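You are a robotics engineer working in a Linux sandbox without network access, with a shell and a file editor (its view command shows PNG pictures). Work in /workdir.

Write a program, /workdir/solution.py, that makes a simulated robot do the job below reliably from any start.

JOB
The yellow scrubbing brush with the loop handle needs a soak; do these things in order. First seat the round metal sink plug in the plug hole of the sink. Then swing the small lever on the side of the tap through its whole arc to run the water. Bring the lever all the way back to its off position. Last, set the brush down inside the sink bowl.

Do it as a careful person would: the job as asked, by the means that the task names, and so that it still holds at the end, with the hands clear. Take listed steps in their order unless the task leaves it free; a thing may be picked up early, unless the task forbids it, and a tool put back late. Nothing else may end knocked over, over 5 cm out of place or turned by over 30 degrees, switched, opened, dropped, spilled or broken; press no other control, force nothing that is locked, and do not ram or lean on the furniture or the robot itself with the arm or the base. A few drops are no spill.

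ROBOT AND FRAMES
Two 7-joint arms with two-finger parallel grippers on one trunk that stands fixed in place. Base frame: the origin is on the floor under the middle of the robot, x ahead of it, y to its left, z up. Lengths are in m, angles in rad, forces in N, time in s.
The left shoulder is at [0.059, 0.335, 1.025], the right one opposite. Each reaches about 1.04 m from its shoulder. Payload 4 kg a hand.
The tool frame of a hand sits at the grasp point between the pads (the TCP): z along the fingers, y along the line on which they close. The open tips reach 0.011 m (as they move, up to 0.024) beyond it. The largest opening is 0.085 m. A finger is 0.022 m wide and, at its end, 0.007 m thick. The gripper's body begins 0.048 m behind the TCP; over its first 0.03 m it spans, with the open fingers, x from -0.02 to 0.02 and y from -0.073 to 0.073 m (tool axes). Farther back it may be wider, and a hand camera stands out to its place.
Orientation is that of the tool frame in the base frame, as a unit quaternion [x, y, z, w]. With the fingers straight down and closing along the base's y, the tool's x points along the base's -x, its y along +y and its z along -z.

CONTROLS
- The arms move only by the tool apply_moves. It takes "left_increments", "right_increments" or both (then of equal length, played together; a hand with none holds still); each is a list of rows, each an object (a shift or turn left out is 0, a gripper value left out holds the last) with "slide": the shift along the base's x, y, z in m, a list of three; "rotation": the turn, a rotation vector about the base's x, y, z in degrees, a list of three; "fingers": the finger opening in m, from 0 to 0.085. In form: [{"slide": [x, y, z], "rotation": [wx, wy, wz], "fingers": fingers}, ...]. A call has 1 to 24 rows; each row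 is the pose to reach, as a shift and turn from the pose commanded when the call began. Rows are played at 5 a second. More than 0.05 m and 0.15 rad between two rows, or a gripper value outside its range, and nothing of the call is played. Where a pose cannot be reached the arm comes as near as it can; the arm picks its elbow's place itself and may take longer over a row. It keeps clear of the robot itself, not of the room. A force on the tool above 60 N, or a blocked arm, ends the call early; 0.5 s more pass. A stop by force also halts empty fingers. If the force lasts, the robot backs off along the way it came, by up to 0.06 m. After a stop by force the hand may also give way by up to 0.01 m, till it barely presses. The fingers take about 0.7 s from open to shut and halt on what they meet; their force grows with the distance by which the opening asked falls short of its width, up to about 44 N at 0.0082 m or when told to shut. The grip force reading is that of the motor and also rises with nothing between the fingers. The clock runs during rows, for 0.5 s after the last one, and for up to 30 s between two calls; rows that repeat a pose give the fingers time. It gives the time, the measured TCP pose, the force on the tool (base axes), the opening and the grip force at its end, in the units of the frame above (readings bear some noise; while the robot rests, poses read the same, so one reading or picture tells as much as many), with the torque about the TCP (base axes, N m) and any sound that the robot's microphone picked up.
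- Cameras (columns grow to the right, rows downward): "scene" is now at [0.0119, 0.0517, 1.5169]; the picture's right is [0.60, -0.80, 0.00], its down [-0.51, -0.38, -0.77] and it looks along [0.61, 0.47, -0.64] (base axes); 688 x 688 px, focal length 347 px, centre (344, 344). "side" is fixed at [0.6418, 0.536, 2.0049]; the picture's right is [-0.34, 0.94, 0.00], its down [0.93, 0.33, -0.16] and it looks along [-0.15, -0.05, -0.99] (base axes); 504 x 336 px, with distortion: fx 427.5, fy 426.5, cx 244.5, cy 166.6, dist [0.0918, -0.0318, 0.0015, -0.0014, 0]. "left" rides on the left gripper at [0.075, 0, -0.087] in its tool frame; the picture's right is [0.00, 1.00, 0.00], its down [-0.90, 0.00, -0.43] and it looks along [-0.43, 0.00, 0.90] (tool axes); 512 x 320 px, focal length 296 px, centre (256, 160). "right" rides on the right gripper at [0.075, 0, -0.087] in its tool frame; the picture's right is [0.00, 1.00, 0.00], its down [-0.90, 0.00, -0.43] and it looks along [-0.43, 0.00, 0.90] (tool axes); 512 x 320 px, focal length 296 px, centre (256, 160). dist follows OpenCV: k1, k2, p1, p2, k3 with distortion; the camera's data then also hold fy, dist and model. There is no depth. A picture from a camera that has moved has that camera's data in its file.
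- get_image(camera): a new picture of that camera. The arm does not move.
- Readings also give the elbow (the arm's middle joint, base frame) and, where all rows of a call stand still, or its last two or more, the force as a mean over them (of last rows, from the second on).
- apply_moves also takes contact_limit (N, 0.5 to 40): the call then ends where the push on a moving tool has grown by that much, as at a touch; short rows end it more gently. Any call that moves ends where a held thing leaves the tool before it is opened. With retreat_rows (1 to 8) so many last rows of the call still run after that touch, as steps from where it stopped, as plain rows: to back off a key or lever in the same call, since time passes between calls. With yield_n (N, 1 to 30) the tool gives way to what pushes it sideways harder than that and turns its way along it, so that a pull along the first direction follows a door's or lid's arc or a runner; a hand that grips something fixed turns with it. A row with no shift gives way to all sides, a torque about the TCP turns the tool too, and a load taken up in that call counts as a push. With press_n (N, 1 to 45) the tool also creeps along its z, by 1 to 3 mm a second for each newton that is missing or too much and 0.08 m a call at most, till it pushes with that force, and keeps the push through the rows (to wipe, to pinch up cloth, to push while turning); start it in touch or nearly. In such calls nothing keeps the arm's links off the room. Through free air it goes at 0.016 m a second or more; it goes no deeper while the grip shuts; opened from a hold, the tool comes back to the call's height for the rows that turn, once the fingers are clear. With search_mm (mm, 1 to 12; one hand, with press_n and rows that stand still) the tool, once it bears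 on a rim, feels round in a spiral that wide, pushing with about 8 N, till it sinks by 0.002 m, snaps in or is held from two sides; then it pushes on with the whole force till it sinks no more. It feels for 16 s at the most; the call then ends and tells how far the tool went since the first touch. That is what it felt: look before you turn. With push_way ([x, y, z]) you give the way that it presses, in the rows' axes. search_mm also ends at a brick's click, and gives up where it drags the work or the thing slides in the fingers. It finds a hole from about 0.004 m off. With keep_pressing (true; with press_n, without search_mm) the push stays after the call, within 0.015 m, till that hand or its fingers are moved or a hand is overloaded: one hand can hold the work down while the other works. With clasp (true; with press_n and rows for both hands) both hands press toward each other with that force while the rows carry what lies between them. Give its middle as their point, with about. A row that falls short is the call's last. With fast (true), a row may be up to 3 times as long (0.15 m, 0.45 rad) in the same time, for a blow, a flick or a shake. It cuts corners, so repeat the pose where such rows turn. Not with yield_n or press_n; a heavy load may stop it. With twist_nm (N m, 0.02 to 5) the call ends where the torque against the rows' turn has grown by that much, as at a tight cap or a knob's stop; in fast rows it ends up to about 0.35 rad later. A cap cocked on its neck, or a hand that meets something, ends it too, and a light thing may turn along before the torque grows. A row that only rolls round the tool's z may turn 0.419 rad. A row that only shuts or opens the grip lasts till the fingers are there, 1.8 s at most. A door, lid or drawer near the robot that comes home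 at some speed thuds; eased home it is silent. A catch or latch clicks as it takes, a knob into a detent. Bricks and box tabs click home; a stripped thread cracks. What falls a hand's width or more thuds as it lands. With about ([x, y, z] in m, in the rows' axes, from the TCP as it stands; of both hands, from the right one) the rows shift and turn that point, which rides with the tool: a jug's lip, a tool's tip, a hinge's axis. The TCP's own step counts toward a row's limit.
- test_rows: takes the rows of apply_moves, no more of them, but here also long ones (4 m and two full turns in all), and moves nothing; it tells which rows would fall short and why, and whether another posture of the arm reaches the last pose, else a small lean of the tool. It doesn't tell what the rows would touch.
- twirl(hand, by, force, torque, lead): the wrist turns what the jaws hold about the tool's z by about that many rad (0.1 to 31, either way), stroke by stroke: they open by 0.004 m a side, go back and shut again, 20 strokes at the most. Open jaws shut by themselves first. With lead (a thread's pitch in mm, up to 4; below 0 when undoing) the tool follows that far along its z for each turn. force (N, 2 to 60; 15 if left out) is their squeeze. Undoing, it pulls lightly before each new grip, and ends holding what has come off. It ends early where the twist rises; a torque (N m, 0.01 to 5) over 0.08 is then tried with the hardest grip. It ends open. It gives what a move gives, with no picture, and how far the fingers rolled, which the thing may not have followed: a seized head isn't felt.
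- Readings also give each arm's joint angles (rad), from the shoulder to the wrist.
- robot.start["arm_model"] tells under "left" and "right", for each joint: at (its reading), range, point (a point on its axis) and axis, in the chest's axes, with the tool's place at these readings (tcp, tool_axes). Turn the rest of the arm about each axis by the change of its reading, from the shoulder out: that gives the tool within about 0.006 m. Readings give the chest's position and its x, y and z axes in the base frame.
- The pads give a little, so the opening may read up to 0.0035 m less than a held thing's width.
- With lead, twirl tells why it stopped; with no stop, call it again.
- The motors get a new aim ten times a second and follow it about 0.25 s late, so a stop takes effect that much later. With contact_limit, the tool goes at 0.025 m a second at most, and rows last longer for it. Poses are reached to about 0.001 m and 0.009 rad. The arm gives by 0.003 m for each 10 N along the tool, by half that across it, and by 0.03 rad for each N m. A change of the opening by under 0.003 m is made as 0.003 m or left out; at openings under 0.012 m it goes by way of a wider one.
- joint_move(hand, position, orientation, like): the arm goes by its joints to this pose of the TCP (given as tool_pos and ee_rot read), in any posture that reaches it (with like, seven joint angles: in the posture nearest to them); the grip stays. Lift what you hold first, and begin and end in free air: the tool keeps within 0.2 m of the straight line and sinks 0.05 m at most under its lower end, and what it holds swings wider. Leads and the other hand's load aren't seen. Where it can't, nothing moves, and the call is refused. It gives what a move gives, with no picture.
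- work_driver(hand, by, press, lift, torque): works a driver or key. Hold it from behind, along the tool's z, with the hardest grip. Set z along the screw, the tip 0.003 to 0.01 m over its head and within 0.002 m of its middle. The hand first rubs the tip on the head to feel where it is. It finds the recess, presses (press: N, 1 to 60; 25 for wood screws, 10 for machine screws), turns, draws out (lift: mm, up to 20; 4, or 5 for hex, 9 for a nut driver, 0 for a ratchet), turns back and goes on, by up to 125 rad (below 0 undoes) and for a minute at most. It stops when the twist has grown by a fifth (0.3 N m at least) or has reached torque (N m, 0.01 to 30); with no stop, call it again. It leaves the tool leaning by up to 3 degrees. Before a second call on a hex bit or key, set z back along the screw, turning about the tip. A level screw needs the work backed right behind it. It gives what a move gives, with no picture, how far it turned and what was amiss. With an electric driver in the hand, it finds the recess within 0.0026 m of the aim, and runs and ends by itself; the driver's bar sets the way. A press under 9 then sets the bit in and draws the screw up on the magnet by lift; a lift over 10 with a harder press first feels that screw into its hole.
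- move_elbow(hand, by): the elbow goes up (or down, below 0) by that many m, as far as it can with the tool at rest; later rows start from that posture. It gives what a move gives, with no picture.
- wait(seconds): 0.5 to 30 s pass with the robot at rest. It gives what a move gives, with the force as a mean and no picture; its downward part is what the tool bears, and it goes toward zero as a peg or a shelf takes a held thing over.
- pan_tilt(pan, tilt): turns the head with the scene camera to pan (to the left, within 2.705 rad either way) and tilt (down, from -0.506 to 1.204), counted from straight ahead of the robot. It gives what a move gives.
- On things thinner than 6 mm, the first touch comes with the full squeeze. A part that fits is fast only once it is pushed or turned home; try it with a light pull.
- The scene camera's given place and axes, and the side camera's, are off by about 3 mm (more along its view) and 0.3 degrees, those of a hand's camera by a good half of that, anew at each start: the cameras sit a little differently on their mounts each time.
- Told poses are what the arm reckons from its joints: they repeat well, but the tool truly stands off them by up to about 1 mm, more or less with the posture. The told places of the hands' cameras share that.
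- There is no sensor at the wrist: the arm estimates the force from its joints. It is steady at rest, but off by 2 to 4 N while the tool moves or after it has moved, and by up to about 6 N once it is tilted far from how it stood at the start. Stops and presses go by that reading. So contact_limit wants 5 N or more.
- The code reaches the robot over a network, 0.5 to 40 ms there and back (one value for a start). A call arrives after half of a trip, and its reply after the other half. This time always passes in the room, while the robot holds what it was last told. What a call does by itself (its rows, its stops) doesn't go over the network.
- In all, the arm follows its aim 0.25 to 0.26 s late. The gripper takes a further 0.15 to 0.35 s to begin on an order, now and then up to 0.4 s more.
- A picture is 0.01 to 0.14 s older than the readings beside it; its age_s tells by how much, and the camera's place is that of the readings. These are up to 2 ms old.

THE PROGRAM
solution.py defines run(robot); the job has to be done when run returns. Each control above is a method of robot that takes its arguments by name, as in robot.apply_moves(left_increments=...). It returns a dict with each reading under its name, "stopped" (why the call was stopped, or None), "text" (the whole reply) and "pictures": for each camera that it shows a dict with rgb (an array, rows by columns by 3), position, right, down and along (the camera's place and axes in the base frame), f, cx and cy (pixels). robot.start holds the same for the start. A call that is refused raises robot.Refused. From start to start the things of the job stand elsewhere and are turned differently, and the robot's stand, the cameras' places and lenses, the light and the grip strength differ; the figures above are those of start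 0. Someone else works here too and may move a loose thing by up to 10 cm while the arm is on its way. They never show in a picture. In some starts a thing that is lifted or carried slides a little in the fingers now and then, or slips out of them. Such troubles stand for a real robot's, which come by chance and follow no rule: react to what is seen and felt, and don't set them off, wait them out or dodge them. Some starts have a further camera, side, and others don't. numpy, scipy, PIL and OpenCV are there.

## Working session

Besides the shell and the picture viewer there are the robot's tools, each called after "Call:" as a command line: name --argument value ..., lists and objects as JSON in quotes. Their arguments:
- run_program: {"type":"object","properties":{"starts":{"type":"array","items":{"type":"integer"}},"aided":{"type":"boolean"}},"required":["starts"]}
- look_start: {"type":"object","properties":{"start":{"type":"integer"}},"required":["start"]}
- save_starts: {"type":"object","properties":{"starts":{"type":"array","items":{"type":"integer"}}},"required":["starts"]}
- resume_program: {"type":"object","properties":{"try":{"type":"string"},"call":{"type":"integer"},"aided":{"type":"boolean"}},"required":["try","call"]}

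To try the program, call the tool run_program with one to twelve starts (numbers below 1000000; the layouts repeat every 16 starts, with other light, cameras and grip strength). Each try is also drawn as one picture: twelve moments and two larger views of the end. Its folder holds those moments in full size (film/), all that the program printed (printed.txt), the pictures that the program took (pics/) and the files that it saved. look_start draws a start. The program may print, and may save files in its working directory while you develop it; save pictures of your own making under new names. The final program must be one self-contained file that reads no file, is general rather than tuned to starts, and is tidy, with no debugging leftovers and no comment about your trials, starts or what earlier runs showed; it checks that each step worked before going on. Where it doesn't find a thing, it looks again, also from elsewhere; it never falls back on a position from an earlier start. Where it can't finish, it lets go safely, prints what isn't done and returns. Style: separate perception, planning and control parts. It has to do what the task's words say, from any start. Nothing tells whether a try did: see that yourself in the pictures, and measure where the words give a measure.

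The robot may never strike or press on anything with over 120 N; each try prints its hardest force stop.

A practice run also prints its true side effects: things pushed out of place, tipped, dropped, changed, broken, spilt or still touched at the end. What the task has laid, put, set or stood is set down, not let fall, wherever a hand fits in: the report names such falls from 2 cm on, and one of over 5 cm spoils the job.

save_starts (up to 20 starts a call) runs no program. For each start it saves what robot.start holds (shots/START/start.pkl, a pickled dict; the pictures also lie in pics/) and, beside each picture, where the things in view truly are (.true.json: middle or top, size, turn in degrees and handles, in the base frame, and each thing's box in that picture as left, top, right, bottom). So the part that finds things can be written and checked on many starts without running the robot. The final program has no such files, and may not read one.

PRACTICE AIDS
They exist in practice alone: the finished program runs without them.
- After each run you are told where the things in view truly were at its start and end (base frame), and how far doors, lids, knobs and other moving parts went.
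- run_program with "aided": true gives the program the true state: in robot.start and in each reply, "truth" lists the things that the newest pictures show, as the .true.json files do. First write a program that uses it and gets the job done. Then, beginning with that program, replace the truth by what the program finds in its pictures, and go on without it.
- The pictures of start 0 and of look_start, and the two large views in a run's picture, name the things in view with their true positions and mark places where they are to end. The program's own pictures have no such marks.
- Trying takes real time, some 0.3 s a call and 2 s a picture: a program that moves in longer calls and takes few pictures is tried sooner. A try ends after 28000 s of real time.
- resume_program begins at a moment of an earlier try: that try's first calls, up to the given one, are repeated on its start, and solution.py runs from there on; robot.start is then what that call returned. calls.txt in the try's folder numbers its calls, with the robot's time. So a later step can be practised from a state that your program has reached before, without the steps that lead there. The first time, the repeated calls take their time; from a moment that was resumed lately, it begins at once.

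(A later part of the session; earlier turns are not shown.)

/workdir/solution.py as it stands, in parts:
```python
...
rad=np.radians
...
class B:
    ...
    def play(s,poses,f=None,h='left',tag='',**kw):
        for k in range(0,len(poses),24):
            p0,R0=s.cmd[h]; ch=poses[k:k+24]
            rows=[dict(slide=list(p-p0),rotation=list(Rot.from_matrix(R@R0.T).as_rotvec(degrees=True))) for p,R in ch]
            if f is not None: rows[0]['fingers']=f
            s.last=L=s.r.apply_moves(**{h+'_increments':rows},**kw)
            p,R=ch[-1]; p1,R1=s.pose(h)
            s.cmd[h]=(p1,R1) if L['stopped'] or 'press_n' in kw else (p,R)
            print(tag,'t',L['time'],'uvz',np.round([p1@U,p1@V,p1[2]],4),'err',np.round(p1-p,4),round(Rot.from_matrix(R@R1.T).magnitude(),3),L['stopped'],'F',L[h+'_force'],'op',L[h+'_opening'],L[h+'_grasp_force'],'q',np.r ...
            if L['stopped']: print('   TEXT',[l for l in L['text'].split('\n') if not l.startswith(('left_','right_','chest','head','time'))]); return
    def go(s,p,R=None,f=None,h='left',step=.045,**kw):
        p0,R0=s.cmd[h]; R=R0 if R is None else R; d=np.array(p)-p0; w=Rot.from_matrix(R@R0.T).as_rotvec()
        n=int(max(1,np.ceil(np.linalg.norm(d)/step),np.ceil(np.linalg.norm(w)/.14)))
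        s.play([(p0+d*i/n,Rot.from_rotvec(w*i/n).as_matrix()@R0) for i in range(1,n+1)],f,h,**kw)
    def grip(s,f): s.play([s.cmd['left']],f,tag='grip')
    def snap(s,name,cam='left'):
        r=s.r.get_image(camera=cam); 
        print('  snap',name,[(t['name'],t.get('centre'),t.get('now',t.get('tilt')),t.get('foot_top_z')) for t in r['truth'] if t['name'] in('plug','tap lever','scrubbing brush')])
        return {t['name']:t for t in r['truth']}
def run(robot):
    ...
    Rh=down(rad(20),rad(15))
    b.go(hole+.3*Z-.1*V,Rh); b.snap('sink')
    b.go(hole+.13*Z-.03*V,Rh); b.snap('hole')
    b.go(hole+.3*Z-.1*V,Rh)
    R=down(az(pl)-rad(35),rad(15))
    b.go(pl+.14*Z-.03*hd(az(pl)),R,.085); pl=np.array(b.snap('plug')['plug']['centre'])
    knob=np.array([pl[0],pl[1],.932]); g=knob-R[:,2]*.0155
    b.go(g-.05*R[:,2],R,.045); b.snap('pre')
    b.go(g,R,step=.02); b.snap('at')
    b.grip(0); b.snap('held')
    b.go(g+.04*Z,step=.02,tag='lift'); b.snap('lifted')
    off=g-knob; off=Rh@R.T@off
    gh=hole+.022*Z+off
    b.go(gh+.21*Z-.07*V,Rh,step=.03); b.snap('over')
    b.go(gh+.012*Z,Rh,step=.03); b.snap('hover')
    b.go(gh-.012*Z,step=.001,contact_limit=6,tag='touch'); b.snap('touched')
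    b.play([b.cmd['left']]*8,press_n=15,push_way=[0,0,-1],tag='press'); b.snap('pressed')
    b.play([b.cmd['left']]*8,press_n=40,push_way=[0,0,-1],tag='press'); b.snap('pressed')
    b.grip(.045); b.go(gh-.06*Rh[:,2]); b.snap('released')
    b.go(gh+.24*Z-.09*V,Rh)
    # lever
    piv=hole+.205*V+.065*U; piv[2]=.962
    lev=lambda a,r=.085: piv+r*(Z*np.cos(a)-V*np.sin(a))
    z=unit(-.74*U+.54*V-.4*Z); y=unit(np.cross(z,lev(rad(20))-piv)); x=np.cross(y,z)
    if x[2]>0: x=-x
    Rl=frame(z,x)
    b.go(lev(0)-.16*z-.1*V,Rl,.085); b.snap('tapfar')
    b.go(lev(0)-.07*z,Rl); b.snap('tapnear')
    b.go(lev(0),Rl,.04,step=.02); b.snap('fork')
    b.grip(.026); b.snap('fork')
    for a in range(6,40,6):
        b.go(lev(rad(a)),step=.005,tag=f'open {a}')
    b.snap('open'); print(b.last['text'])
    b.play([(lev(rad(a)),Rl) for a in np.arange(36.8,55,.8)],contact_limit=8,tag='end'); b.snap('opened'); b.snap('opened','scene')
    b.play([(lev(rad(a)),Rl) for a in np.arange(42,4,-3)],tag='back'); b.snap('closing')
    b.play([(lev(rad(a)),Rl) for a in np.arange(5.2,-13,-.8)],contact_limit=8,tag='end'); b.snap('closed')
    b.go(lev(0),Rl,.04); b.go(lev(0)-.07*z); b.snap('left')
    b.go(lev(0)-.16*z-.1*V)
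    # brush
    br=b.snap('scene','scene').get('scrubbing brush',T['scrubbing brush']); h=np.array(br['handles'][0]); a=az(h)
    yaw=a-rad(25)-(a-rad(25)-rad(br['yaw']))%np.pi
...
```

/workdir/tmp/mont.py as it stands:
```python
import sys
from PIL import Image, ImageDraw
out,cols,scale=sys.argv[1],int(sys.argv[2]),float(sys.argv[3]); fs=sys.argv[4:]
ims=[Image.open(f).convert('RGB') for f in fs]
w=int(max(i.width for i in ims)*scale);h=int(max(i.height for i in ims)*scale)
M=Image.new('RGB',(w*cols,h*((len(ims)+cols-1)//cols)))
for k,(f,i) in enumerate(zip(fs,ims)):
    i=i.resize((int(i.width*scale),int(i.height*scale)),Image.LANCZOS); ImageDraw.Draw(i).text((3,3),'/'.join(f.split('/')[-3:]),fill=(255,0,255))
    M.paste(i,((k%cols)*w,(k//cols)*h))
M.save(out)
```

```bash
cd /workdir; grep -v '^left_\|^right_\|^chest\|^head' runs/003_start0/printed.txt | sed -e "s/, ('tap lever.*//" -e 's/ {}$//' | cut -c1-260 | head -64; cd runs/003_start0; python3 ../../tmp/mont.py ../../tmp/a.png 4 .75 $(ls pics/0*_left.png | sed -n 2,13p)
```

```text
 t 3.1 uvz [0.5371 0.0284 1.2001] err [-0.0002  0.0003  0.0001] 0.005 None F [0.2, -0.9, -1.6] op 0.0853 0.0 q [ 0.3  0.1  0.4  1.3 -0.   1.8  2.4]
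  snap scene [('plug', [0.561, 0.433, 0.923], 0, [0.91, 0.937])
 t 5.8 uvz [-0.2592  0.7231  1.0397] err [ 0.0007 -0.0007 -0.0003] 0.004 None F [0.7, 0.6, 1.2] op 0.0853 0.1 q [-0.6  0.2  0.6  1.7 -0.3  1.1 -2.2]
  snap sink [('plug', [0.561, 0.433, 0.923], 0, [0.91, 0.937])
 t 8.0 uvz [-0.2604  0.793   0.8708] err [-0.0002  0.      0.0008] 0.004 None F [0.9, 0.6, 0.5] op 0.0853 0.0 q [-0.7  0.6  0.4  1.8 -0.6  0.7 -2. ]
  snap hole [('plug', [0.561, 0.433, 0.923], 0, [0.91, 0.937])
 t 9.5 uvz [-0.26    0.7226  1.04  ] err [-0.0002 -0.0005  0.    ] 0.004 None F [-0.1, 0.0, -0.8] op 0.0853 0.2 q [-0.6  0.2  0.6  1.7 -0.3  1.1 -2.2]
 t 12.4 uvz [0.0722 0.6782 1.0633] err [-0.001   0.0012  0.0003] 0.003 None F [0.0, 1.4, 0.4] op 0.0853 0.0 q [-0.1  0.3  0.3  1.5 -0.3  1.2 -2.3]
  snap plug [('plug', [0.561, 0.433, 0.923], 0, [0.91, 0.937])
 t 14.0 uvz [0.075  0.6969 0.9955] err [ 0.0003 -0.0001  0.0002] 0.001 None F [-0.4, 1.5, 1.3] op 0.0453 0.1 q [-0.2  0.4  0.2  1.6 -0.3  1.  -2.2]
  snap pre [('plug', [0.561, 0.433, 0.923], 0, [0.91, 0.937])
 t 15.1 uvz [0.087  0.7017 0.947 ] err [0.0004 0.0001 0.    ] 0.004 None F [0.5, 1.3, 1.0] op 0.0453 0.0 q [-0.2  0.4  0.2  1.7 -0.3  0.9 -2.2]
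  snap at [('plug', [0.561, 0.433, 0.923], 0, [0.91, 0.937])
grip t 16.4 uvz [0.0869 0.7017 0.9474] err [0.0003 0.0001 0.0004] 0.001 None F [0.7, 1.4, 1.2] op 0.0201 43.8 q [-0.2  0.4  0.2  1.7 -0.3  0.9 -2.2]
  snap held [('plug', [0.562, 0.433, 0.924], 0, [0.91, 0.937])
lift t 17.6 uvz [0.087  0.7014 0.9879] err [ 0.0002 -0.0002  0.0009] 0.004 None F [0.7, 0.9, 0.0] op 0.0201 44.1 q [-0.2  0.4  0.2  1.6 -0.3  1.  -2.2]
  snap lifted [('plug', [0.562, 0.433, 0.964], 0, [0.95, 0.977])
 t 20.5 uvz [-0.262   0.7492  0.9867] err [-0.0002 -0.0001 -0.0003] 0.002 None F [-0.9, 0.4, -0.3] op 0.0201 43.3 q [-0.6  0.3  0.5  1.7 -0.4  1.  -2.1]
  snap over [('plug', [0.349, 0.717, 0.963], 0, [0.949, 0.977])
 t 22.6 uvz [-0.2621  0.8199  0.7895] err [0.0002 0.0005 0.0005] 0.001 None F [0.2, 0.1, 0.1] op 0.0201 43.7 q [-0.8  0.8  0.3  1.7 -0.7  0.6 -1.9]
  snap hover [('plug', [0.399, 0.767, 0.766], 0, [0.752, 0.779])
touch t 26.4 uvz [-0.2618  0.82    0.779 ] err [0.0005 0.0004 0.0131] 0.005 stopped in row 17 (left hand): the force on the tool changed by as much as was asked; the commanded pose now lies on the row's line, as far along as the tool got F [0.3, 2.0, -0.1] op 
   TEXT ["left joints allow a turn about the tool's z of: [6.283, -1.396]", "stopped in row 17 (left hand): the force on the tool changed by as much as was asked; the commanded pose now lies on the row's line, as far along as the tool got"]
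  snap touched [('plug', [0.399, 0.767, 0.755], 0, [0.741, 0.769])
press t 28.6 uvz [-0.2618  0.8207  0.7774] err [ 0.0005  0.0005 -0.0016] 0.006 None F [-0.7, -1.9, 14.9] op 0.0201 43.7 q [-0.8  0.8  0.3  1.7 -0.7  0.6 -1.9]
  snap pressed [('plug', [0.399, 0.767, 0.753], 0, [0.74, 0.767])
press t 30.7 uvz [-0.2617  0.822   0.7729] err [ 0.001   0.0008 -0.0045] 0.007 None F [-7.4, -8.8, 39.6] op 0.0201 44.2 q [-0.8  0.8  0.3  1.7 -0.8  0.5 -1.8]
  snap pressed [('plug', [0.399, 0.767, 0.753], 0, [0.74, 0.767])
grip t 33.2 uvz [-0.2616  0.8219  0.7728] err [ 0.     -0.0001 -0.0001] 0.003 None F [-0.5, -0.8, 1.0] op 0.0456 0.0 q [-0.8  0.8  0.3  1.7 -0.8  0.5 -1.8]
 t 34.9 uvz [-0.2685  0.8026  0.8107] err [-0.0019 -0.0019 -0.0242] 0.01 None F [-0.9, 0.7, 0.1] op 0.0456 0.1 q [-0.8  0.7  0.3  1.8 -0.7  0.6 -1.9]
  snap released [('plug', [0.399, 0.767, 0.753], 0, [0.74, 0.767])
 t 36.4 uvz [-0.2629  0.7266  0.9929] err [-0.0027 -0.0013 -0.0241] 0.012 None F [1.2, 1.2, -0.1] op 0.0456 0.2 q [-0.6  0.3  0.6  1.8 -0.4  1.  -2.1]
 t 40.6 uvz [-0.1288  0.8083  1.0599] err [-0.0603  0.0132 -0.0511] 0.527 None F [1.2, -1.8, -1.0] op 0.0853 0.0 q [ 0.3  1.6  2.5  1.9 -1.5  1.5 -3.1]
  snap tapfar [('plug', [0.399, 0.767, 0.753], 0, [0.74, 0.767])
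 t 41.4 uvz [-0.1353  0.8217  1.056 ] err [-0.1134 -0.1249 -0.019 ] 0.534 None F [2.3, -1.2, 0.1] op 0.0853 0.1 q [ 0.3  1.6  2.5  1.9 -1.5  1.5 -3.1]
  snap tapnear [('plug', [0.399, 0.767, 0.753], 0, [0.74, 0.767])
 t 43.1 uvz [-0.1867  0.8591  1.0277] err [-0.1134 -0.1255 -0.0193] 0.533 None F [2.1, -1.4, 1.0] op 0.0397 0.1 q [ 0.2  1.6  2.4  1.9 -1.6  1.4 -3. ]
  snap fork [('plug', [0.399, 0.767, 0.753], 0, [0.74, 0.767])
grip t 44.3 uvz [-0.1867  0.8591  1.0277] err [-0.1134 -0.1255 -0.0193] 0.533 None F [2.1, -1.3, 0.9] op 0.0257 0.1 q [ 0.2  1.6  2.4  1.9 -1.6  1.4 -3. ]
  snap fork [('plug', [0.399, 0.767, 0.753], 0, [0.74, 0.767])
open 6 t 45.2 uvz [-0.1861  0.8507  1.0274] err [-0.1127 -0.1256 -0.0191] 0.532 None F [1.4, -1.3, -1.9] op 0.0257 0.1 q [ 0.2  1.6  2.4  1.9 -1.6  1.4 -3. ]
open 12 t 46.1 uvz [-0.1866  0.842   1.0261] err [-0.113  -0.1252 -0.019 ] 0.532 None F [1.0, -0.5, -1.1] op 0.0257 0.0 q [ 0.2  1.6  2.4  1.9 -1.6  1.4 -3. ]
open 18 t 47.0 uvz [-0.1863  0.833   1.0237] err [-0.113  -0.1257 -0.0191] 0.532 None F [3.3, -0.2, -0.7] op 0.0257 0.0 q [ 0.2  1.6  2.4  2.  -1.6  1.4 -2.9]
open 24 t 47.9 uvz [-0.187   0.8245  1.0204] err [-0.1137 -0.1253 -0.0193] 0.532 None F [2.1, 0.1, -1.5] op 0.0257 0.0 q [ 0.2  1.6  2.4  2.  -1.6  1.5 -2.9]
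open 30 t 48.8 uvz [-0.1863  0.8172  1.0167] err [-0.1128 -0.1253 -0.0189] 0.532 None F [1.6, -0.2, -1.5] op 0.0257 0.1 q [ 0.3  1.7  2.4  2.  -1.6  1.5 -2.9]
open 36 t 49.7 uvz [-0.187   0.8094  1.0115] err [-0.1135 -0.1252 -0.0193] 0.532 None F [1.4, -1.0, -1.1] op 0.0257 0.1 q [ 0.3  1.7  2.4  2.1 -1.6  1.5 -2.9]
  snap open [('plug', [0.399, 0.767, 0.753], 0, [0.74, 0.767])
time: 49.7
left joints allow a turn about the tool's z of: [5.934, -0.175]
end t 54.8 uvz [-0.1916  0.7921  1.0018] err [-0.1154 -0.1205 -0.0097] 0.516 stopped in row 23 (left hand): the arm was blocked (forearm on something outside); the commanded pose is now the measured one F [1.4, -1.0, -1.2] op 0.0257 0.1 q [ 0.3  1.7  2.4  2.1 
   TEXT ["left joints allow a turn about the tool's z of: [5.934, -0.175]", 'the left forearm leant on something, up to 65 N', 'hardest press of base, trunk or arm so far: 65 N', 'stops so far: 1', 'stopped in row 23 (left hand): the arm was blocked (forearm o
  snap opened [('plug', [0.399, 0.767, 0.753], 0, [0.74, 0.767])
  snap opened [('plug', [0.399, 0.767, 0.753], 0, [0.74, 0.767])
Traceback (most recent call last):
  File "solution.py", line 76, in run
    b.play([(lev(rad(a)),Rl) for a in np.arange(42,4,-3)],tag='back'); b.snap('closing')
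    ~~~~~~^^^^^^^^^^^^^^^^^^^^^^^^^^^^^^^^^^^^^^^^^^^^^^^^^^^^^^^^^^^
  File "solution.py", line 21, in play
    s.last=L=s.r.apply_moves(**{h+'_increments':rows},**kw)
             ~~~~~~~~~~~~~~~^^^^^^^^^^^^^^^^^^^^^^^^^^^^^^^
```

View /workdir/tmp/a.png

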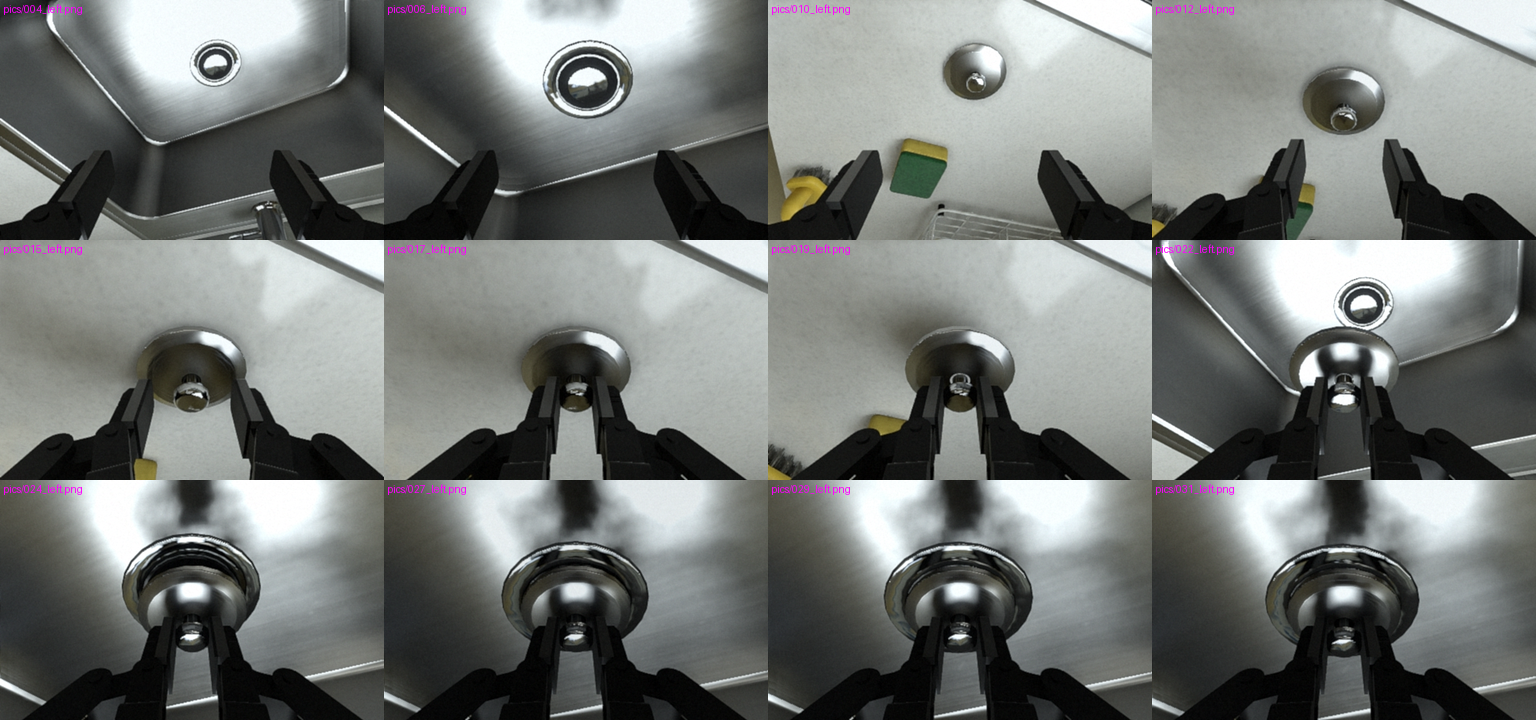

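```bash
cd /workdir
grep -n "press" runs/003_start0/calls.txt | cut -c1-400; sed -n 26,34p runs/003_start0/calls.txt | cut -c1-200
cat > tmp/kin.py <<'E'
import numpy as np
from scipy.spatial.transform import Rotation as Rot
U=np.array([.70711,-.70711,0]);V=np.array([.70711,.70711,0]);Z=np.array([0,0,1.]);rad=np.radians
S=np.array([.059,.335,1.025])
def unit(v): return np.asarray(v,float)/np.linalg.norm(v)
def frame(z,xh):
    z=unit(z); x=unit(np.asarray(xh,float)-z*np.dot(xh,z)); return np.column_stack([x,np.cross(z,x),z])
def hd(a): return np.array([np.cos(a),np.sin(a),0])
def rot(ax,a): return Rot.from_rotvec(unit(ax)*a).as_matrix()
def down(yaw,tilt=0,lean=None):
    lean=yaw if lean is None else lean
    return rot(np.cross(hd(lean),Z),tilt)@frame(-Z,-hd(yaw))
def post(p,R):
    W=p-.31*R[:,2]; d=np.linalg.norm(W-S); e=(W-S)/d; up=unit(Z-e*e[2]); a=(.421**2-.314**2+d*d)/(2*d)
    E=S+a*e+np.sqrt(max(0,.421**2-a*a))*up; f=unit(W-E); a6=unit(np.cross(f,R[:,2])); a4=np.cross(up,e)
    q5=np.arctan2(np.cross(a4,a6)@f,a4@a6); q6=np.arccos(f@R[:,2]); q7=np.arctan2(np.cross(a6,R[:,1])@R[:,2],a6@R[:,1])%(2*np.pi)-np.pi
    return np.round([d,E[2],q5,q6,q7],2)
def slerp(A,B,n=6):
    w=Rot.from_matrix(B[1]@A[1].T).as_rotvec(); print('turn',np.degrees(np.linalg.norm(w)))
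    for i in range(n+1): print('  ',post(A[0]+(B[0]-A[0])*i/n,Rot.from_rotvec(w*i/n).as_matrix()@A[1]))
if __name__=='__main__':
    hole=np.array([.398,.766,.74]); Rh=down(rad(20),rad(15))
    print(post(hole+.3*Z-.1*V,Rh),post(hole+.037*Z,Rh))
    piv=hole+.205*V+.065*U; piv[2]=.962
    lev=lambda a,r=.085: piv+r*(Z*np.cos(a)-V*np.sin(a))
    for z in [(-.74,.54,-.4),(-.6,.6,-.52),(-.65,.7,-.3)]:
        z=unit(z[0]*U+z[1]*V+z[2]*Z); y=unit(np.cross(z,lev(rad(20))-piv)); x=np.cross(y,z)
        if x[2]<0: x=-x
        Rl=frame(z,x); print(post(lev(0),Rl),post(lev(.7),Rl))
        slerp((hole+.3*Z-.1*V,Rh),(lev(0)-.16*z-.1*V,Rl))
E
python3 tmp/kin.py
```

```text
26 30.7 s apply_moves
27 30.7 s get_image
28 33.2 s apply_moves
29 34.9 s apply_moves
30 34.9 s get_image
31 36.4 s apply_moves
32 40.6 s apply_moves
33 40.6 s get_image
34 41.4 s apply_moves
[ 0.5   1.44 -0.19  1.06 -2.37] [ 0.48  1.33 -0.36  0.46 -2.19]
[ 0.64  1.28  1.25  1.2  -2.16] [ 0.59  1.31  1.31  1.18 -2.36]
turn 107.340744560756
   [ 0.5   1.44 -0.19  1.06 -2.37]
   [ 0.52  1.43  0.1   1.11 -2.51]
   [ 0.54  1.43  0.36  1.21 -2.59]
   [ 0.56  1.42  0.58  1.31 -2.59]
   [ 0.57  1.4   0.78  1.4  -2.54]
   [ 0.57  1.38  0.97  1.46 -2.45]
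   [ 0.57  1.37  1.16  1.48 -2.35]
[ 0.62  1.32  1.14  1.   -2.02] [ 0.57  1.35  1.24  0.96 -2.21]
turn 108.66788684075759
   [ 0.5   1.44 -0.19  1.06 -2.37]
   [ 0.52  1.44  0.06  1.1  -2.44]
   [ 0.53  1.43  0.3   1.16 -2.47]
   [ 0.54  1.43  0.52  1.22 -2.45]
   [ 0.55  1.42  0.72  1.27 -2.38]
   [ 0.54  1.41  0.9   1.29 -2.29]
   [ 0.53  1.41  1.09  1.27 -2.19]
[ 0.58  1.31  1.55  1.02 -2.35] [ 0.53  1.33  1.62  1.06 -2.54]
turn 120.09104637466804
   [ 0.5   1.44 -0.19  1.06 -2.37]
   [ 0.51  1.44  0.13  1.07 -2.51]
   [ 0.52  1.43  0.43  1.13 -2.6 ]
   [ 0.52  1.42  0.69  1.2  -2.63]
   [ 0.51  1.41  0.92  1.26 -2.62]
   [ 0.5   1.4   1.15  1.31 -2.58]
   [ 0.47  1.39  1.38  1.33 -2.52]
```

```bash
cd /workdir; python3 - <<'E'
s=open('solution.py').read()
s=s.replace("""    b.play([b.cmd['left']]*8,press_n=15,push_way=[0,0,-1],tag='press'); b.snap('pressed')
    b.play([b.cmd['left']]*8,press_n=40,push_way=[0,0,-1],tag='press'); b.snap('pressed')
""","""    b.go(b.cmd['left'][0]-.005*Z,step=.001,tag='press'); b.go(b.cmd['left'][0]+.004*Z,tag='relax')
""")
s=s.replace("if x[2]>0: x=-x","if x[2]<0: x=-x").replace("z=unit(-.74*U+.54*V-.4*Z)","z=unit(-.72*U+.56*V-.4*Z)")
s=s.replace("; b.snap('at')","").replace("b.grip(0); b.snap('held')\n    b.go(g+.04","b.grip(0)\n    b.go(g+.04").replace("; b.snap('touched')","").replace("b.snap('open'); print(b.last['text'])","b.snap('open')")
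s=s.replace("b.play([(lev(rad(a)),Rl) for a in np.arange(42,4,-3)],tag='back')","b.go(lev(rad(40)),tag='off'); b.play([(lev(rad(a)),Rl) for a in np.arange(39,4,-3)],tag='back')")
s=s.replace("if L['stopped']: print('   TEXT',[l for l in L['text'].split('\\n') if not l.startswith(('left_','right_','chest','head','time'))]); return","""X=[l for l in L['text'].split('\\n') if not l.startswith(('left_','right_','chest','head','time','left j','right j','stopped in'))]
            if X: print('   TEXT',X)
            if L['stopped']: return""")
s=s.replace("L['stopped'],'F'","(L['stopped'] or '')[:60],'F'").replace("'err',np.round(p1-p,4)","'err',np.round((p1-p)*1000)")
s=s.replace("[(t['name'],t.get('centre'),t.get('now',t.get('tilt')),t.get('foot_top_z')) for t in r['truth'] if t['name'] in('plug','tap lever','scrubbing brush')]","[(t.get('centre') if 'now' not in t else '',t.get('now',t.get('tilt'))) for t in r['truth'] if t['name'] in('plug','tap lever','scrubbing brush')]")
open('solution.py','w').write(s)
E
```

```text
(no output)
```

Call:
run_program --starts '[0]' --aided true

```text
start 0: the program ran to its end; ended at 93 s after 76 calls; force stops 0; side effects: none; picture: runs/004_start0/film.png
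truly, at the start (base frame, m): plug middle [0.561, 0.433, 0.923], turned -93.0 degrees; kitchen sink plug hole top [0.398, 0.766, 0.74], turned -45.0 degrees; tap lever middle [0.585, 0.869, 0.982], turned to -0.0 degrees (shut 0.0, open 40.0); scrubbing brush middle [0.68, 0.12, 0.952], turned -15.0 degrees; sink bowl inside top [0.377, 0.745, 0.74], turned -45.0 degrees; tap spout middle [0.51, 0.84, 1.182], turned to 20.0 degrees (shut 0.0, open 60.0); sponge middle [0.669, 0.298, 0.926]
truly, at the end (base frame, m): plug middle [0.399, 0.767, 0.755], turned -49.0 degrees; kitchen sink plug hole top [0.398, 0.766, 0.74], turned -45.0 degrees; tap lever middle [0.585, 0.869, 0.982], turned to -0.0 degrees (shut 0.0, open 40.0); scrubbing brush middle [0.324, 0.853, 0.782], turned 49.0 degrees; sink bowl inside top [0.377, 0.745, 0.74], turned -45.0 degrees; tap spout middle [0.51, 0.84, 1.182], turned to 20.0 degrees (shut 0.0, open 60.0); pump valve middle [0.364, -0.673, 0.99], turned to -0.0 degrees (shut 0.0, open 90.0)
truly, parts that move: tap lever turns from 0 (shut) to 40 (open) degrees: -0 at the start, -0 to 40 on the way, -0 at the end; tap spout turns from 0 (shut) to 60 (open) degrees: 20 at the start, 20 to 20 on the way, 20 at the end; top drawer slides from 0 (shut) to 475 (open) mm: 0 at the start, 0 to 0 on the way, 0 at the end; right kitchen window bolt slides from 0 (shut) to 26 (open) mm: -0 at the start, -0 to -0 on the way, -0 at the end; left kitchen window bolt slides from 0 (shut) to 26 (open) mm: -0 at the start, -0 to -0 on the way, -0 at the end; second drawer slides from 0 (shut) to 475 (open) mm: 0 at the start, 0 to 0 on the way, 0 at the end; pump valve turns from 0 (shut) to 90 (open) degrees: -0 at the start, -0 to -0 on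 the way, -0 at the end
p 0.0853 0.1 q [-0.   0.1  0.5  1.5 -0.2  1.4 -2.3] {}
 t 70.0 uvz [0.34   0.5378 1.1022] err [ 2. -0. -1.] 0.007  F [1.0, 1.7, -0.1] op 0.0853 0.0 q [ 0.2  0.4 -0.1  1.3  0.1  1.  -0.1] {}
  snap brush [([0.399, 0.767, 0.755], 0), ('', -0.0), ([0.68, 0.12, 0.952], 0)]
 t 71.4 uvz [0.3631 0.5492 1.0466] err [ 1.  0. -0.] 0.006  F [0.3, 0.4, -1.0] op 0.0605 0.2 q [ 0.2  0.5 -0.1  1.4  0.1  0.9 -0.1] {}
  snap pre [([0.399, 0.767, 0.755], 0), ('', -0.0), ([0.68, 0.12, 0.952], 0)]
 t 72.8 uvz [0.3862 0.5597 0.9923] err [ 1. -0.  0.] 0.006  F [-0.5, 1.1, 0.4] op 0.0605 0.1 q [ 0.3  0.6 -0.1  1.4  0.1  0.8 -0.1] {}
grip t 74.2 uvz [0.3859 0.56   0.9921] err [ 1. -0. -0.] 0.004  F [-1.8, 1.4, -0.5] op 0.026 43.4 q [ 0.3  0.6 -0.1  1.4  0.1  0.8 -0.1] {}
  snap held [([0.399, 0.767, 0.755], 0), ('', -0.0), ([0.68, 0.12, 0.952], 0)]
 t 75.4 uvz [0.3856 0.5598 1.0417] err [ 1.  0. -1.] 0.005  F [-1.4, 2.1, -1.5] op 0.026 43.4 q [ 0.3  0.5 -0.1  1.3  0.1  0.9 -0.1] {}
  snap lifted [([0.399, 0.767, 0.755], 0), ('', -0.0), ([0.679, 0.12, 1.001], 0)]
 t 80.8 uvz [-0.2906  0.7469  1.0413] err [ 1.  0. -1.] 0.006  F [0.5, -0.3, -0.4] op 0.026 44.1 q [-0.7  0.2  0.5  1.8 -0.4  0.8  0.6] {}
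 t 82.6 uvz [-0.3734  0.7703  1.0424] err [ 2. -1.  0.] 0.004  F [-0.3, -0.1, -1.8] op 0.026 43.4 q [-0.8  0.3  0.6  1.7 -0.5  0.9  0.7] {}
  snap over [([0.399, 0.767, 0.755], 0), ('', -0.0), ([0.288, 0.817, 1.002], 0)]
 t 84.7 uvz [-0.3743  0.8202  0.8345] err [ 1. -0.  0.] 0.003  F [0.6, 0.2, -1.5] op 0.026 43.9 q [-1.   0.7  0.2  1.8 -0.9  0.4  1.1] {}
  snap hover [([0.399, 0.767, 0.755], 0), ('', -0.0), ([0.323, 0.853, 0.794], 0)]
  snap hover [([0.399, 0.767, 0.755], 0), ('', -0.0), ([0.323, 0.853, 0.794], 0)]
touch t 88.8 uvz [-0.3743  0.8205  0.8225] err [ 1. -0. 11.] 0.004 stopped in row 18 (left hand): the force on the tool changed F [0.2, 0.1, -0.3] op 0.026 44.0 q [-1.1  0.7  0.2  1.8 -0.9  0.4  1.2] {}
grip t 90.1 uvz [-0.374   0.8203  0.8224] err [ 0. -0. -0.] 0.002  F [1.0, 0.8, 0.5] op 0.0595 0.2 q [-1.1  0.7  0.2  1.8 -0.9  0.4  1.2] {}
 t 92.0 uvz [-0.3752  0.7774  0.9125] err [-0. -0. -0.] 0.002  F [1.5, 0.2, -0.5] op 0.0595 0.1 q [-1.   0.5  0.4  1.9 -0.7  0.6  1. ] {}
  snap placed [([0.399, 0.767, 0.755], 0), ('', -0.0), ([0.324, 0.853, 0.782], 0)]
 t 93.5 uvz [-0.3751  0.7191  1.1217] err [-0. -1. -1.] 0.002  F [0.7, 0.3, -0.7] op 0.0595 0.0 q [-0.9  0.1  0.5  1.6 -0.3  1.1  0.6] {}
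  snap end [([0.399, 0.767, 0.755], 0), ('', -0.0), ([0.324, 0.853, 0.782], 0)]
```

```bash
cd /workdir
cp solution.py tmp/exp1.py; sed -e 's/ {}$//' -e 's/ q \[.*\]//' runs/004_start0/printed.txt | cut -c1-200 | sed -n 19,62p; cd runs/004_start0; ls pics/*png | tr '\n' ' ';  python3 ../../tmp/mont.py ../../tmp/a.png 4 .75 $(ls pics/0*_left.png | sed -n 9,24p)
```

```text
  snap hover [([0.399, 0.766, 0.765], 0), ('', -0.0), ([0.68, 0.12, 0.952], 0)]
touch t 26.3 uvz [-0.262   0.8198  0.7793] err [ 0.  0. 13.] 0.004 stopped in row 15 (left hand): the force on the tool changed F [-0.2, 0.9, 0.7] op 0.0201 43.9
press t 28.0 uvz [-0.2621  0.8198  0.7789] err [0. 0. 5.] 0.004  F [-1.0, -0.8, 8.8] op 0.0201 44.0
relax t 28.7 uvz [-0.2621  0.8198  0.7789] err [0. 0. 1.] 0.004  F [1.2, 1.7, 2.6] op 0.0201 44.0
grip t 30.0 uvz [-0.2615  0.8195  0.7784] err [ 0. -1.  0.] 0.003  F [-0.3, -0.5, 0.6] op 0.0456 0.0
 t 31.7 uvz [-0.2688  0.8058  0.8347] err [ 0.  0. -0.] 0.004  F [0.3, 1.7, 0.4] op 0.0456 0.0
  snap released [([0.399, 0.767, 0.755], 0), ('', -0.0), ([0.68, 0.12, 0.952], 0)]
 t 33.2 uvz [-0.2626  0.7286  1.017 ] err [-1. -0.  0.] 0.006  F [0.5, 0.9, 0.5] op 0.0456 0.1
 t 36.5 uvz [-0.0798  0.8384  1.1102] err [ 0.  0. -1.] 0.007  F [2.5, -0.8, -1.0] op 0.0853 0.0
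  snap tapfar [([0.399, 0.767, 0.755], 0), ('', -0.0), ([0.68, 0.12, 0.952], 0)]
 t 37.8 uvz [-0.1441  0.9891  1.0744] err [ 1. -0. -1.] 0.008  F [1.8, -1.2, -0.1] op 0.0853 0.1
  snap tapnear [([0.399, 0.767, 0.755], 0), ('', -0.0), ([0.68, 0.12, 0.952], 0)]
 t 39.6 uvz [-0.1957  1.0283  1.0462] err [-0.  1. -1.] 0.006  F [2.9, -1.5, -0.5] op 0.0397 0.1
  snap fork [([0.399, 0.767, 0.755], 0), ('', -0.0), ([0.68, 0.12, 0.952], 0)]
grip t 40.7 uvz [-0.1957  1.0283  1.0462] err [-0.  1. -1.] 0.006  F [3.0, -1.5, -0.5] op 0.0257 0.1
  snap fork [([0.399, 0.767, 0.755], 0), ('', -0.0), ([0.68, 0.12, 0.952], 0)]
open 6 t 41.6 uvz [-0.1925  1.0211  1.0452] err [ 3. -1. -1.] 0.008  F [5.1, 2.4, -0.3] op 0.0264 2.3
open 12 t 42.5 uvz [-0.1925  1.0124  1.0451] err [ 3. -0. -0.] 0.008  F [7.7, 0.6, 0.5] op 0.0264 3.2
open 18 t 43.4 uvz [-0.1923  1.0048  1.0443] err [4. 0. 1.] 0.007  F [7.4, 1.5, 2.1] op 0.0264 2.5
open 24 t 44.3 uvz [-0.1921  0.9961  1.0422] err [ 4. -0.  3.] 0.005  F [7.3, 0.0, 3.5] op 0.0264 3.6
open 30 t 45.2 uvz [-0.1916  0.9878  1.0384] err [ 4. -1.  3.] 0.008  F [8.1, -0.4, 2.7] op 0.0264 3.2
open 36 t 46.1 uvz [-0.1914  0.9814  1.0357] err [ 5. -0.  5.] 0.016  F [8.1, 2.3, 6.2] op 0.0267 4.3
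  snap open [([0.399, 0.767, 0.755], 0), ('', 25.4), ([0.68, 0.12, 0.952], 0)]
end t 50.4 uvz [-0.1908  0.9685  1.0263] err [10.  4. 15.] 0.028 stopped in row 19 (left hand): the force on the tool changed F [3.7, -1.1, 0.5] op 0.026 0.6
  snap opened [([0.399, 0.767, 0.755], 0), ('', 40.0), ([0.68, 0.12, 0.952], 0)]
  snap opened [([0.399, 0.767, 0.755], 0), ('', 40.0), ([0.68, 0.12, 0.952], 0)]
off t 51.1 uvz [-0.1959  0.9734  1.0261] err [-0.  0. -1.] 0.005  F [1.2, -2.2, -1.0] op 0.0257 0.1
back t 54.0 uvz [-0.2005  1.0156  1.0476] err [-6.  1.  1.] 0.012  F [-4.8, -4.8, 1.9] op 0.0267 4.8
  snap closing [([0.399, 0.767, 0.755], 0), ('', 15.2), ([0.68, 0.12, 0.952], 0)]
end t 58.8 uvz [-0.2026  1.0368  1.0479] err [-12.  -2.   3.] 0.016 stopped in row 21 (left hand): the force on the tool changed F [-0.7, -3.3, 0.0] op 0.026 1.1
  snap closed [([0.399, 0.767, 0.755], 0), ('', -0.0), ([0.68, 0.12, 0.952], 0)]
 t 60.0 uvz [-0.1945  1.0281  1.0468] err [ 1. -0. -0.] 0.006  F [1.2, -0.9, -0.9] op 0.04 0.0
 t 60.9 uvz [-0.1438  0.9892  1.0744] err [ 1. -0. -1.] 0.007  F [2.6, -1.3, -0.4] op 0.04 0.1
  snap left [([0.399, 0.767, 0.755], 0), ('', -0.0), ([0.68, 0.12, 0.952], 0)]
 t 62.2 uvz [-0.079   0.8384  1.1115] err [ 1. -0.  0.] 0.008  F [2.4, 0.3, -0.4] op 0.04 0.0
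  snap scene [([0.399, 0.767, 0.755], 0), ('', -0.0), ([0.68, 0.12, 0.952], 0)]
 t 65.1 uvz [0.0012 0.6372 1.1507] err [ 1. -0.  1.] 0.006  F [0.4, -0.9, 0.8] op 0.0853 0.1
 t 70.0 uvz [0.34   0.5378 1.1022] err [ 2. -0. -1.] 0.007  F [1.0, 1.7, -0.1] op 0.0853 0.0
  snap brush [([0.399, 0.767, 0.755], 0), ('', -0.0), ([0.68, 0.12, 0.952], 0)]
 t 71.4 uvz [0.3631 0.5492 1.0466] err [ 1.  0. -0.] 0.006  F [0.3, 0.4, -1.0] op 0.0605 0.2
  snap pre [([0.399, 0.767, 0.755], 0), ('', -0.0), ([0.68, 0.12, 0.952], 0)]
 t 72.8 uvz [0.3862 0.5597 0.9923] err [ 1. -0.  0.] 0.006  F [-0.5, 1.1, 0.4] op 0.0605 0.1
grip t 74.2 uvz [0.3859 0.56   0.9921] err [ 1. -0. -0.] 0.004  F [-1.8, 1.4, -0.5] op 0.026 43.4
  snap held [([0.399, 0.767, 0.755], 0), ('', -0.0), ([0.68, 0.12, 0.952], 0)]
pics/000_left.png pics/000_right.png pics/000_scene.png pics/000_side.png pics/002_scene.png pics/004_left.png pics/006_left.png pics/010_left.png pics/012_left.png pics/017_left.png pics/020_left.png pics/022_left.png pics/030_left.png pics/033_left.png pics/036_left.png pics/038_left.png pics/040_left.png pics/048_left.png pics/051_left.png pics/052_scene.png pics/055_left.png pics/058_left.png pics/061_left.png pics/063_scene.png pics/067_left.png pics/069_left.png pics/072_left.png pics/075_left.png pics/079_left.png pics/081_left.png pics/082_scene.png pics/087_left.png pics/089_left.png 
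```

View /workdir/tmp/a.png

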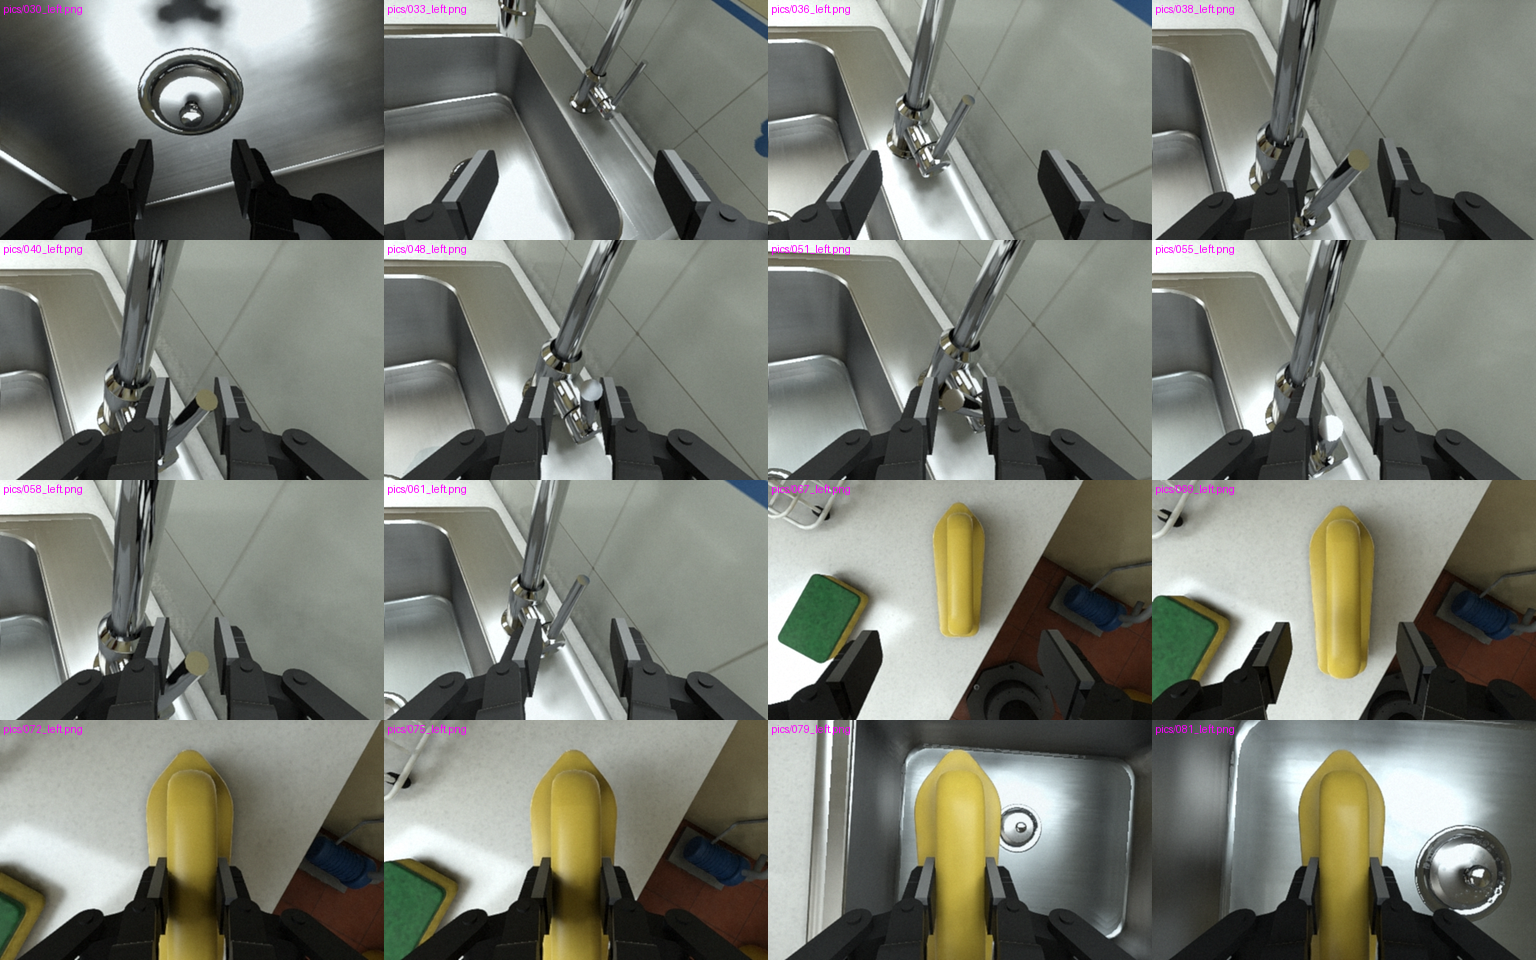

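```bash
cd /workdir
cd runs/004_start0; ls film; python3 - <<'E'
from PIL import Image
M=Image.new('RGB',(1500,1000))
for i,f in enumerate(['002','052','063']):
    M.paste(Image.open(f'pics/{f}_scene.png').crop((110,190,360,440)).resize((500,500),Image.BICUBIC),(i*500,0))
M.paste(Image.open('pics/089_left.png').resize((750,469),Image.BICUBIC),(0,500))
M.paste(Image.open('pics/033_left.png').resize((750,469),Image.BICUBIC),(750,500))
M.save('/workdir/tmp/a.png')
E
```

```text
00_0s.png
01_10s.png
02_15s.png
03_26s.png
04_38s.png
05_43s.png
06_50s.png
07_59s.png
08_70s.png
09_81s.png
10_85s.png
11_93s.png
```

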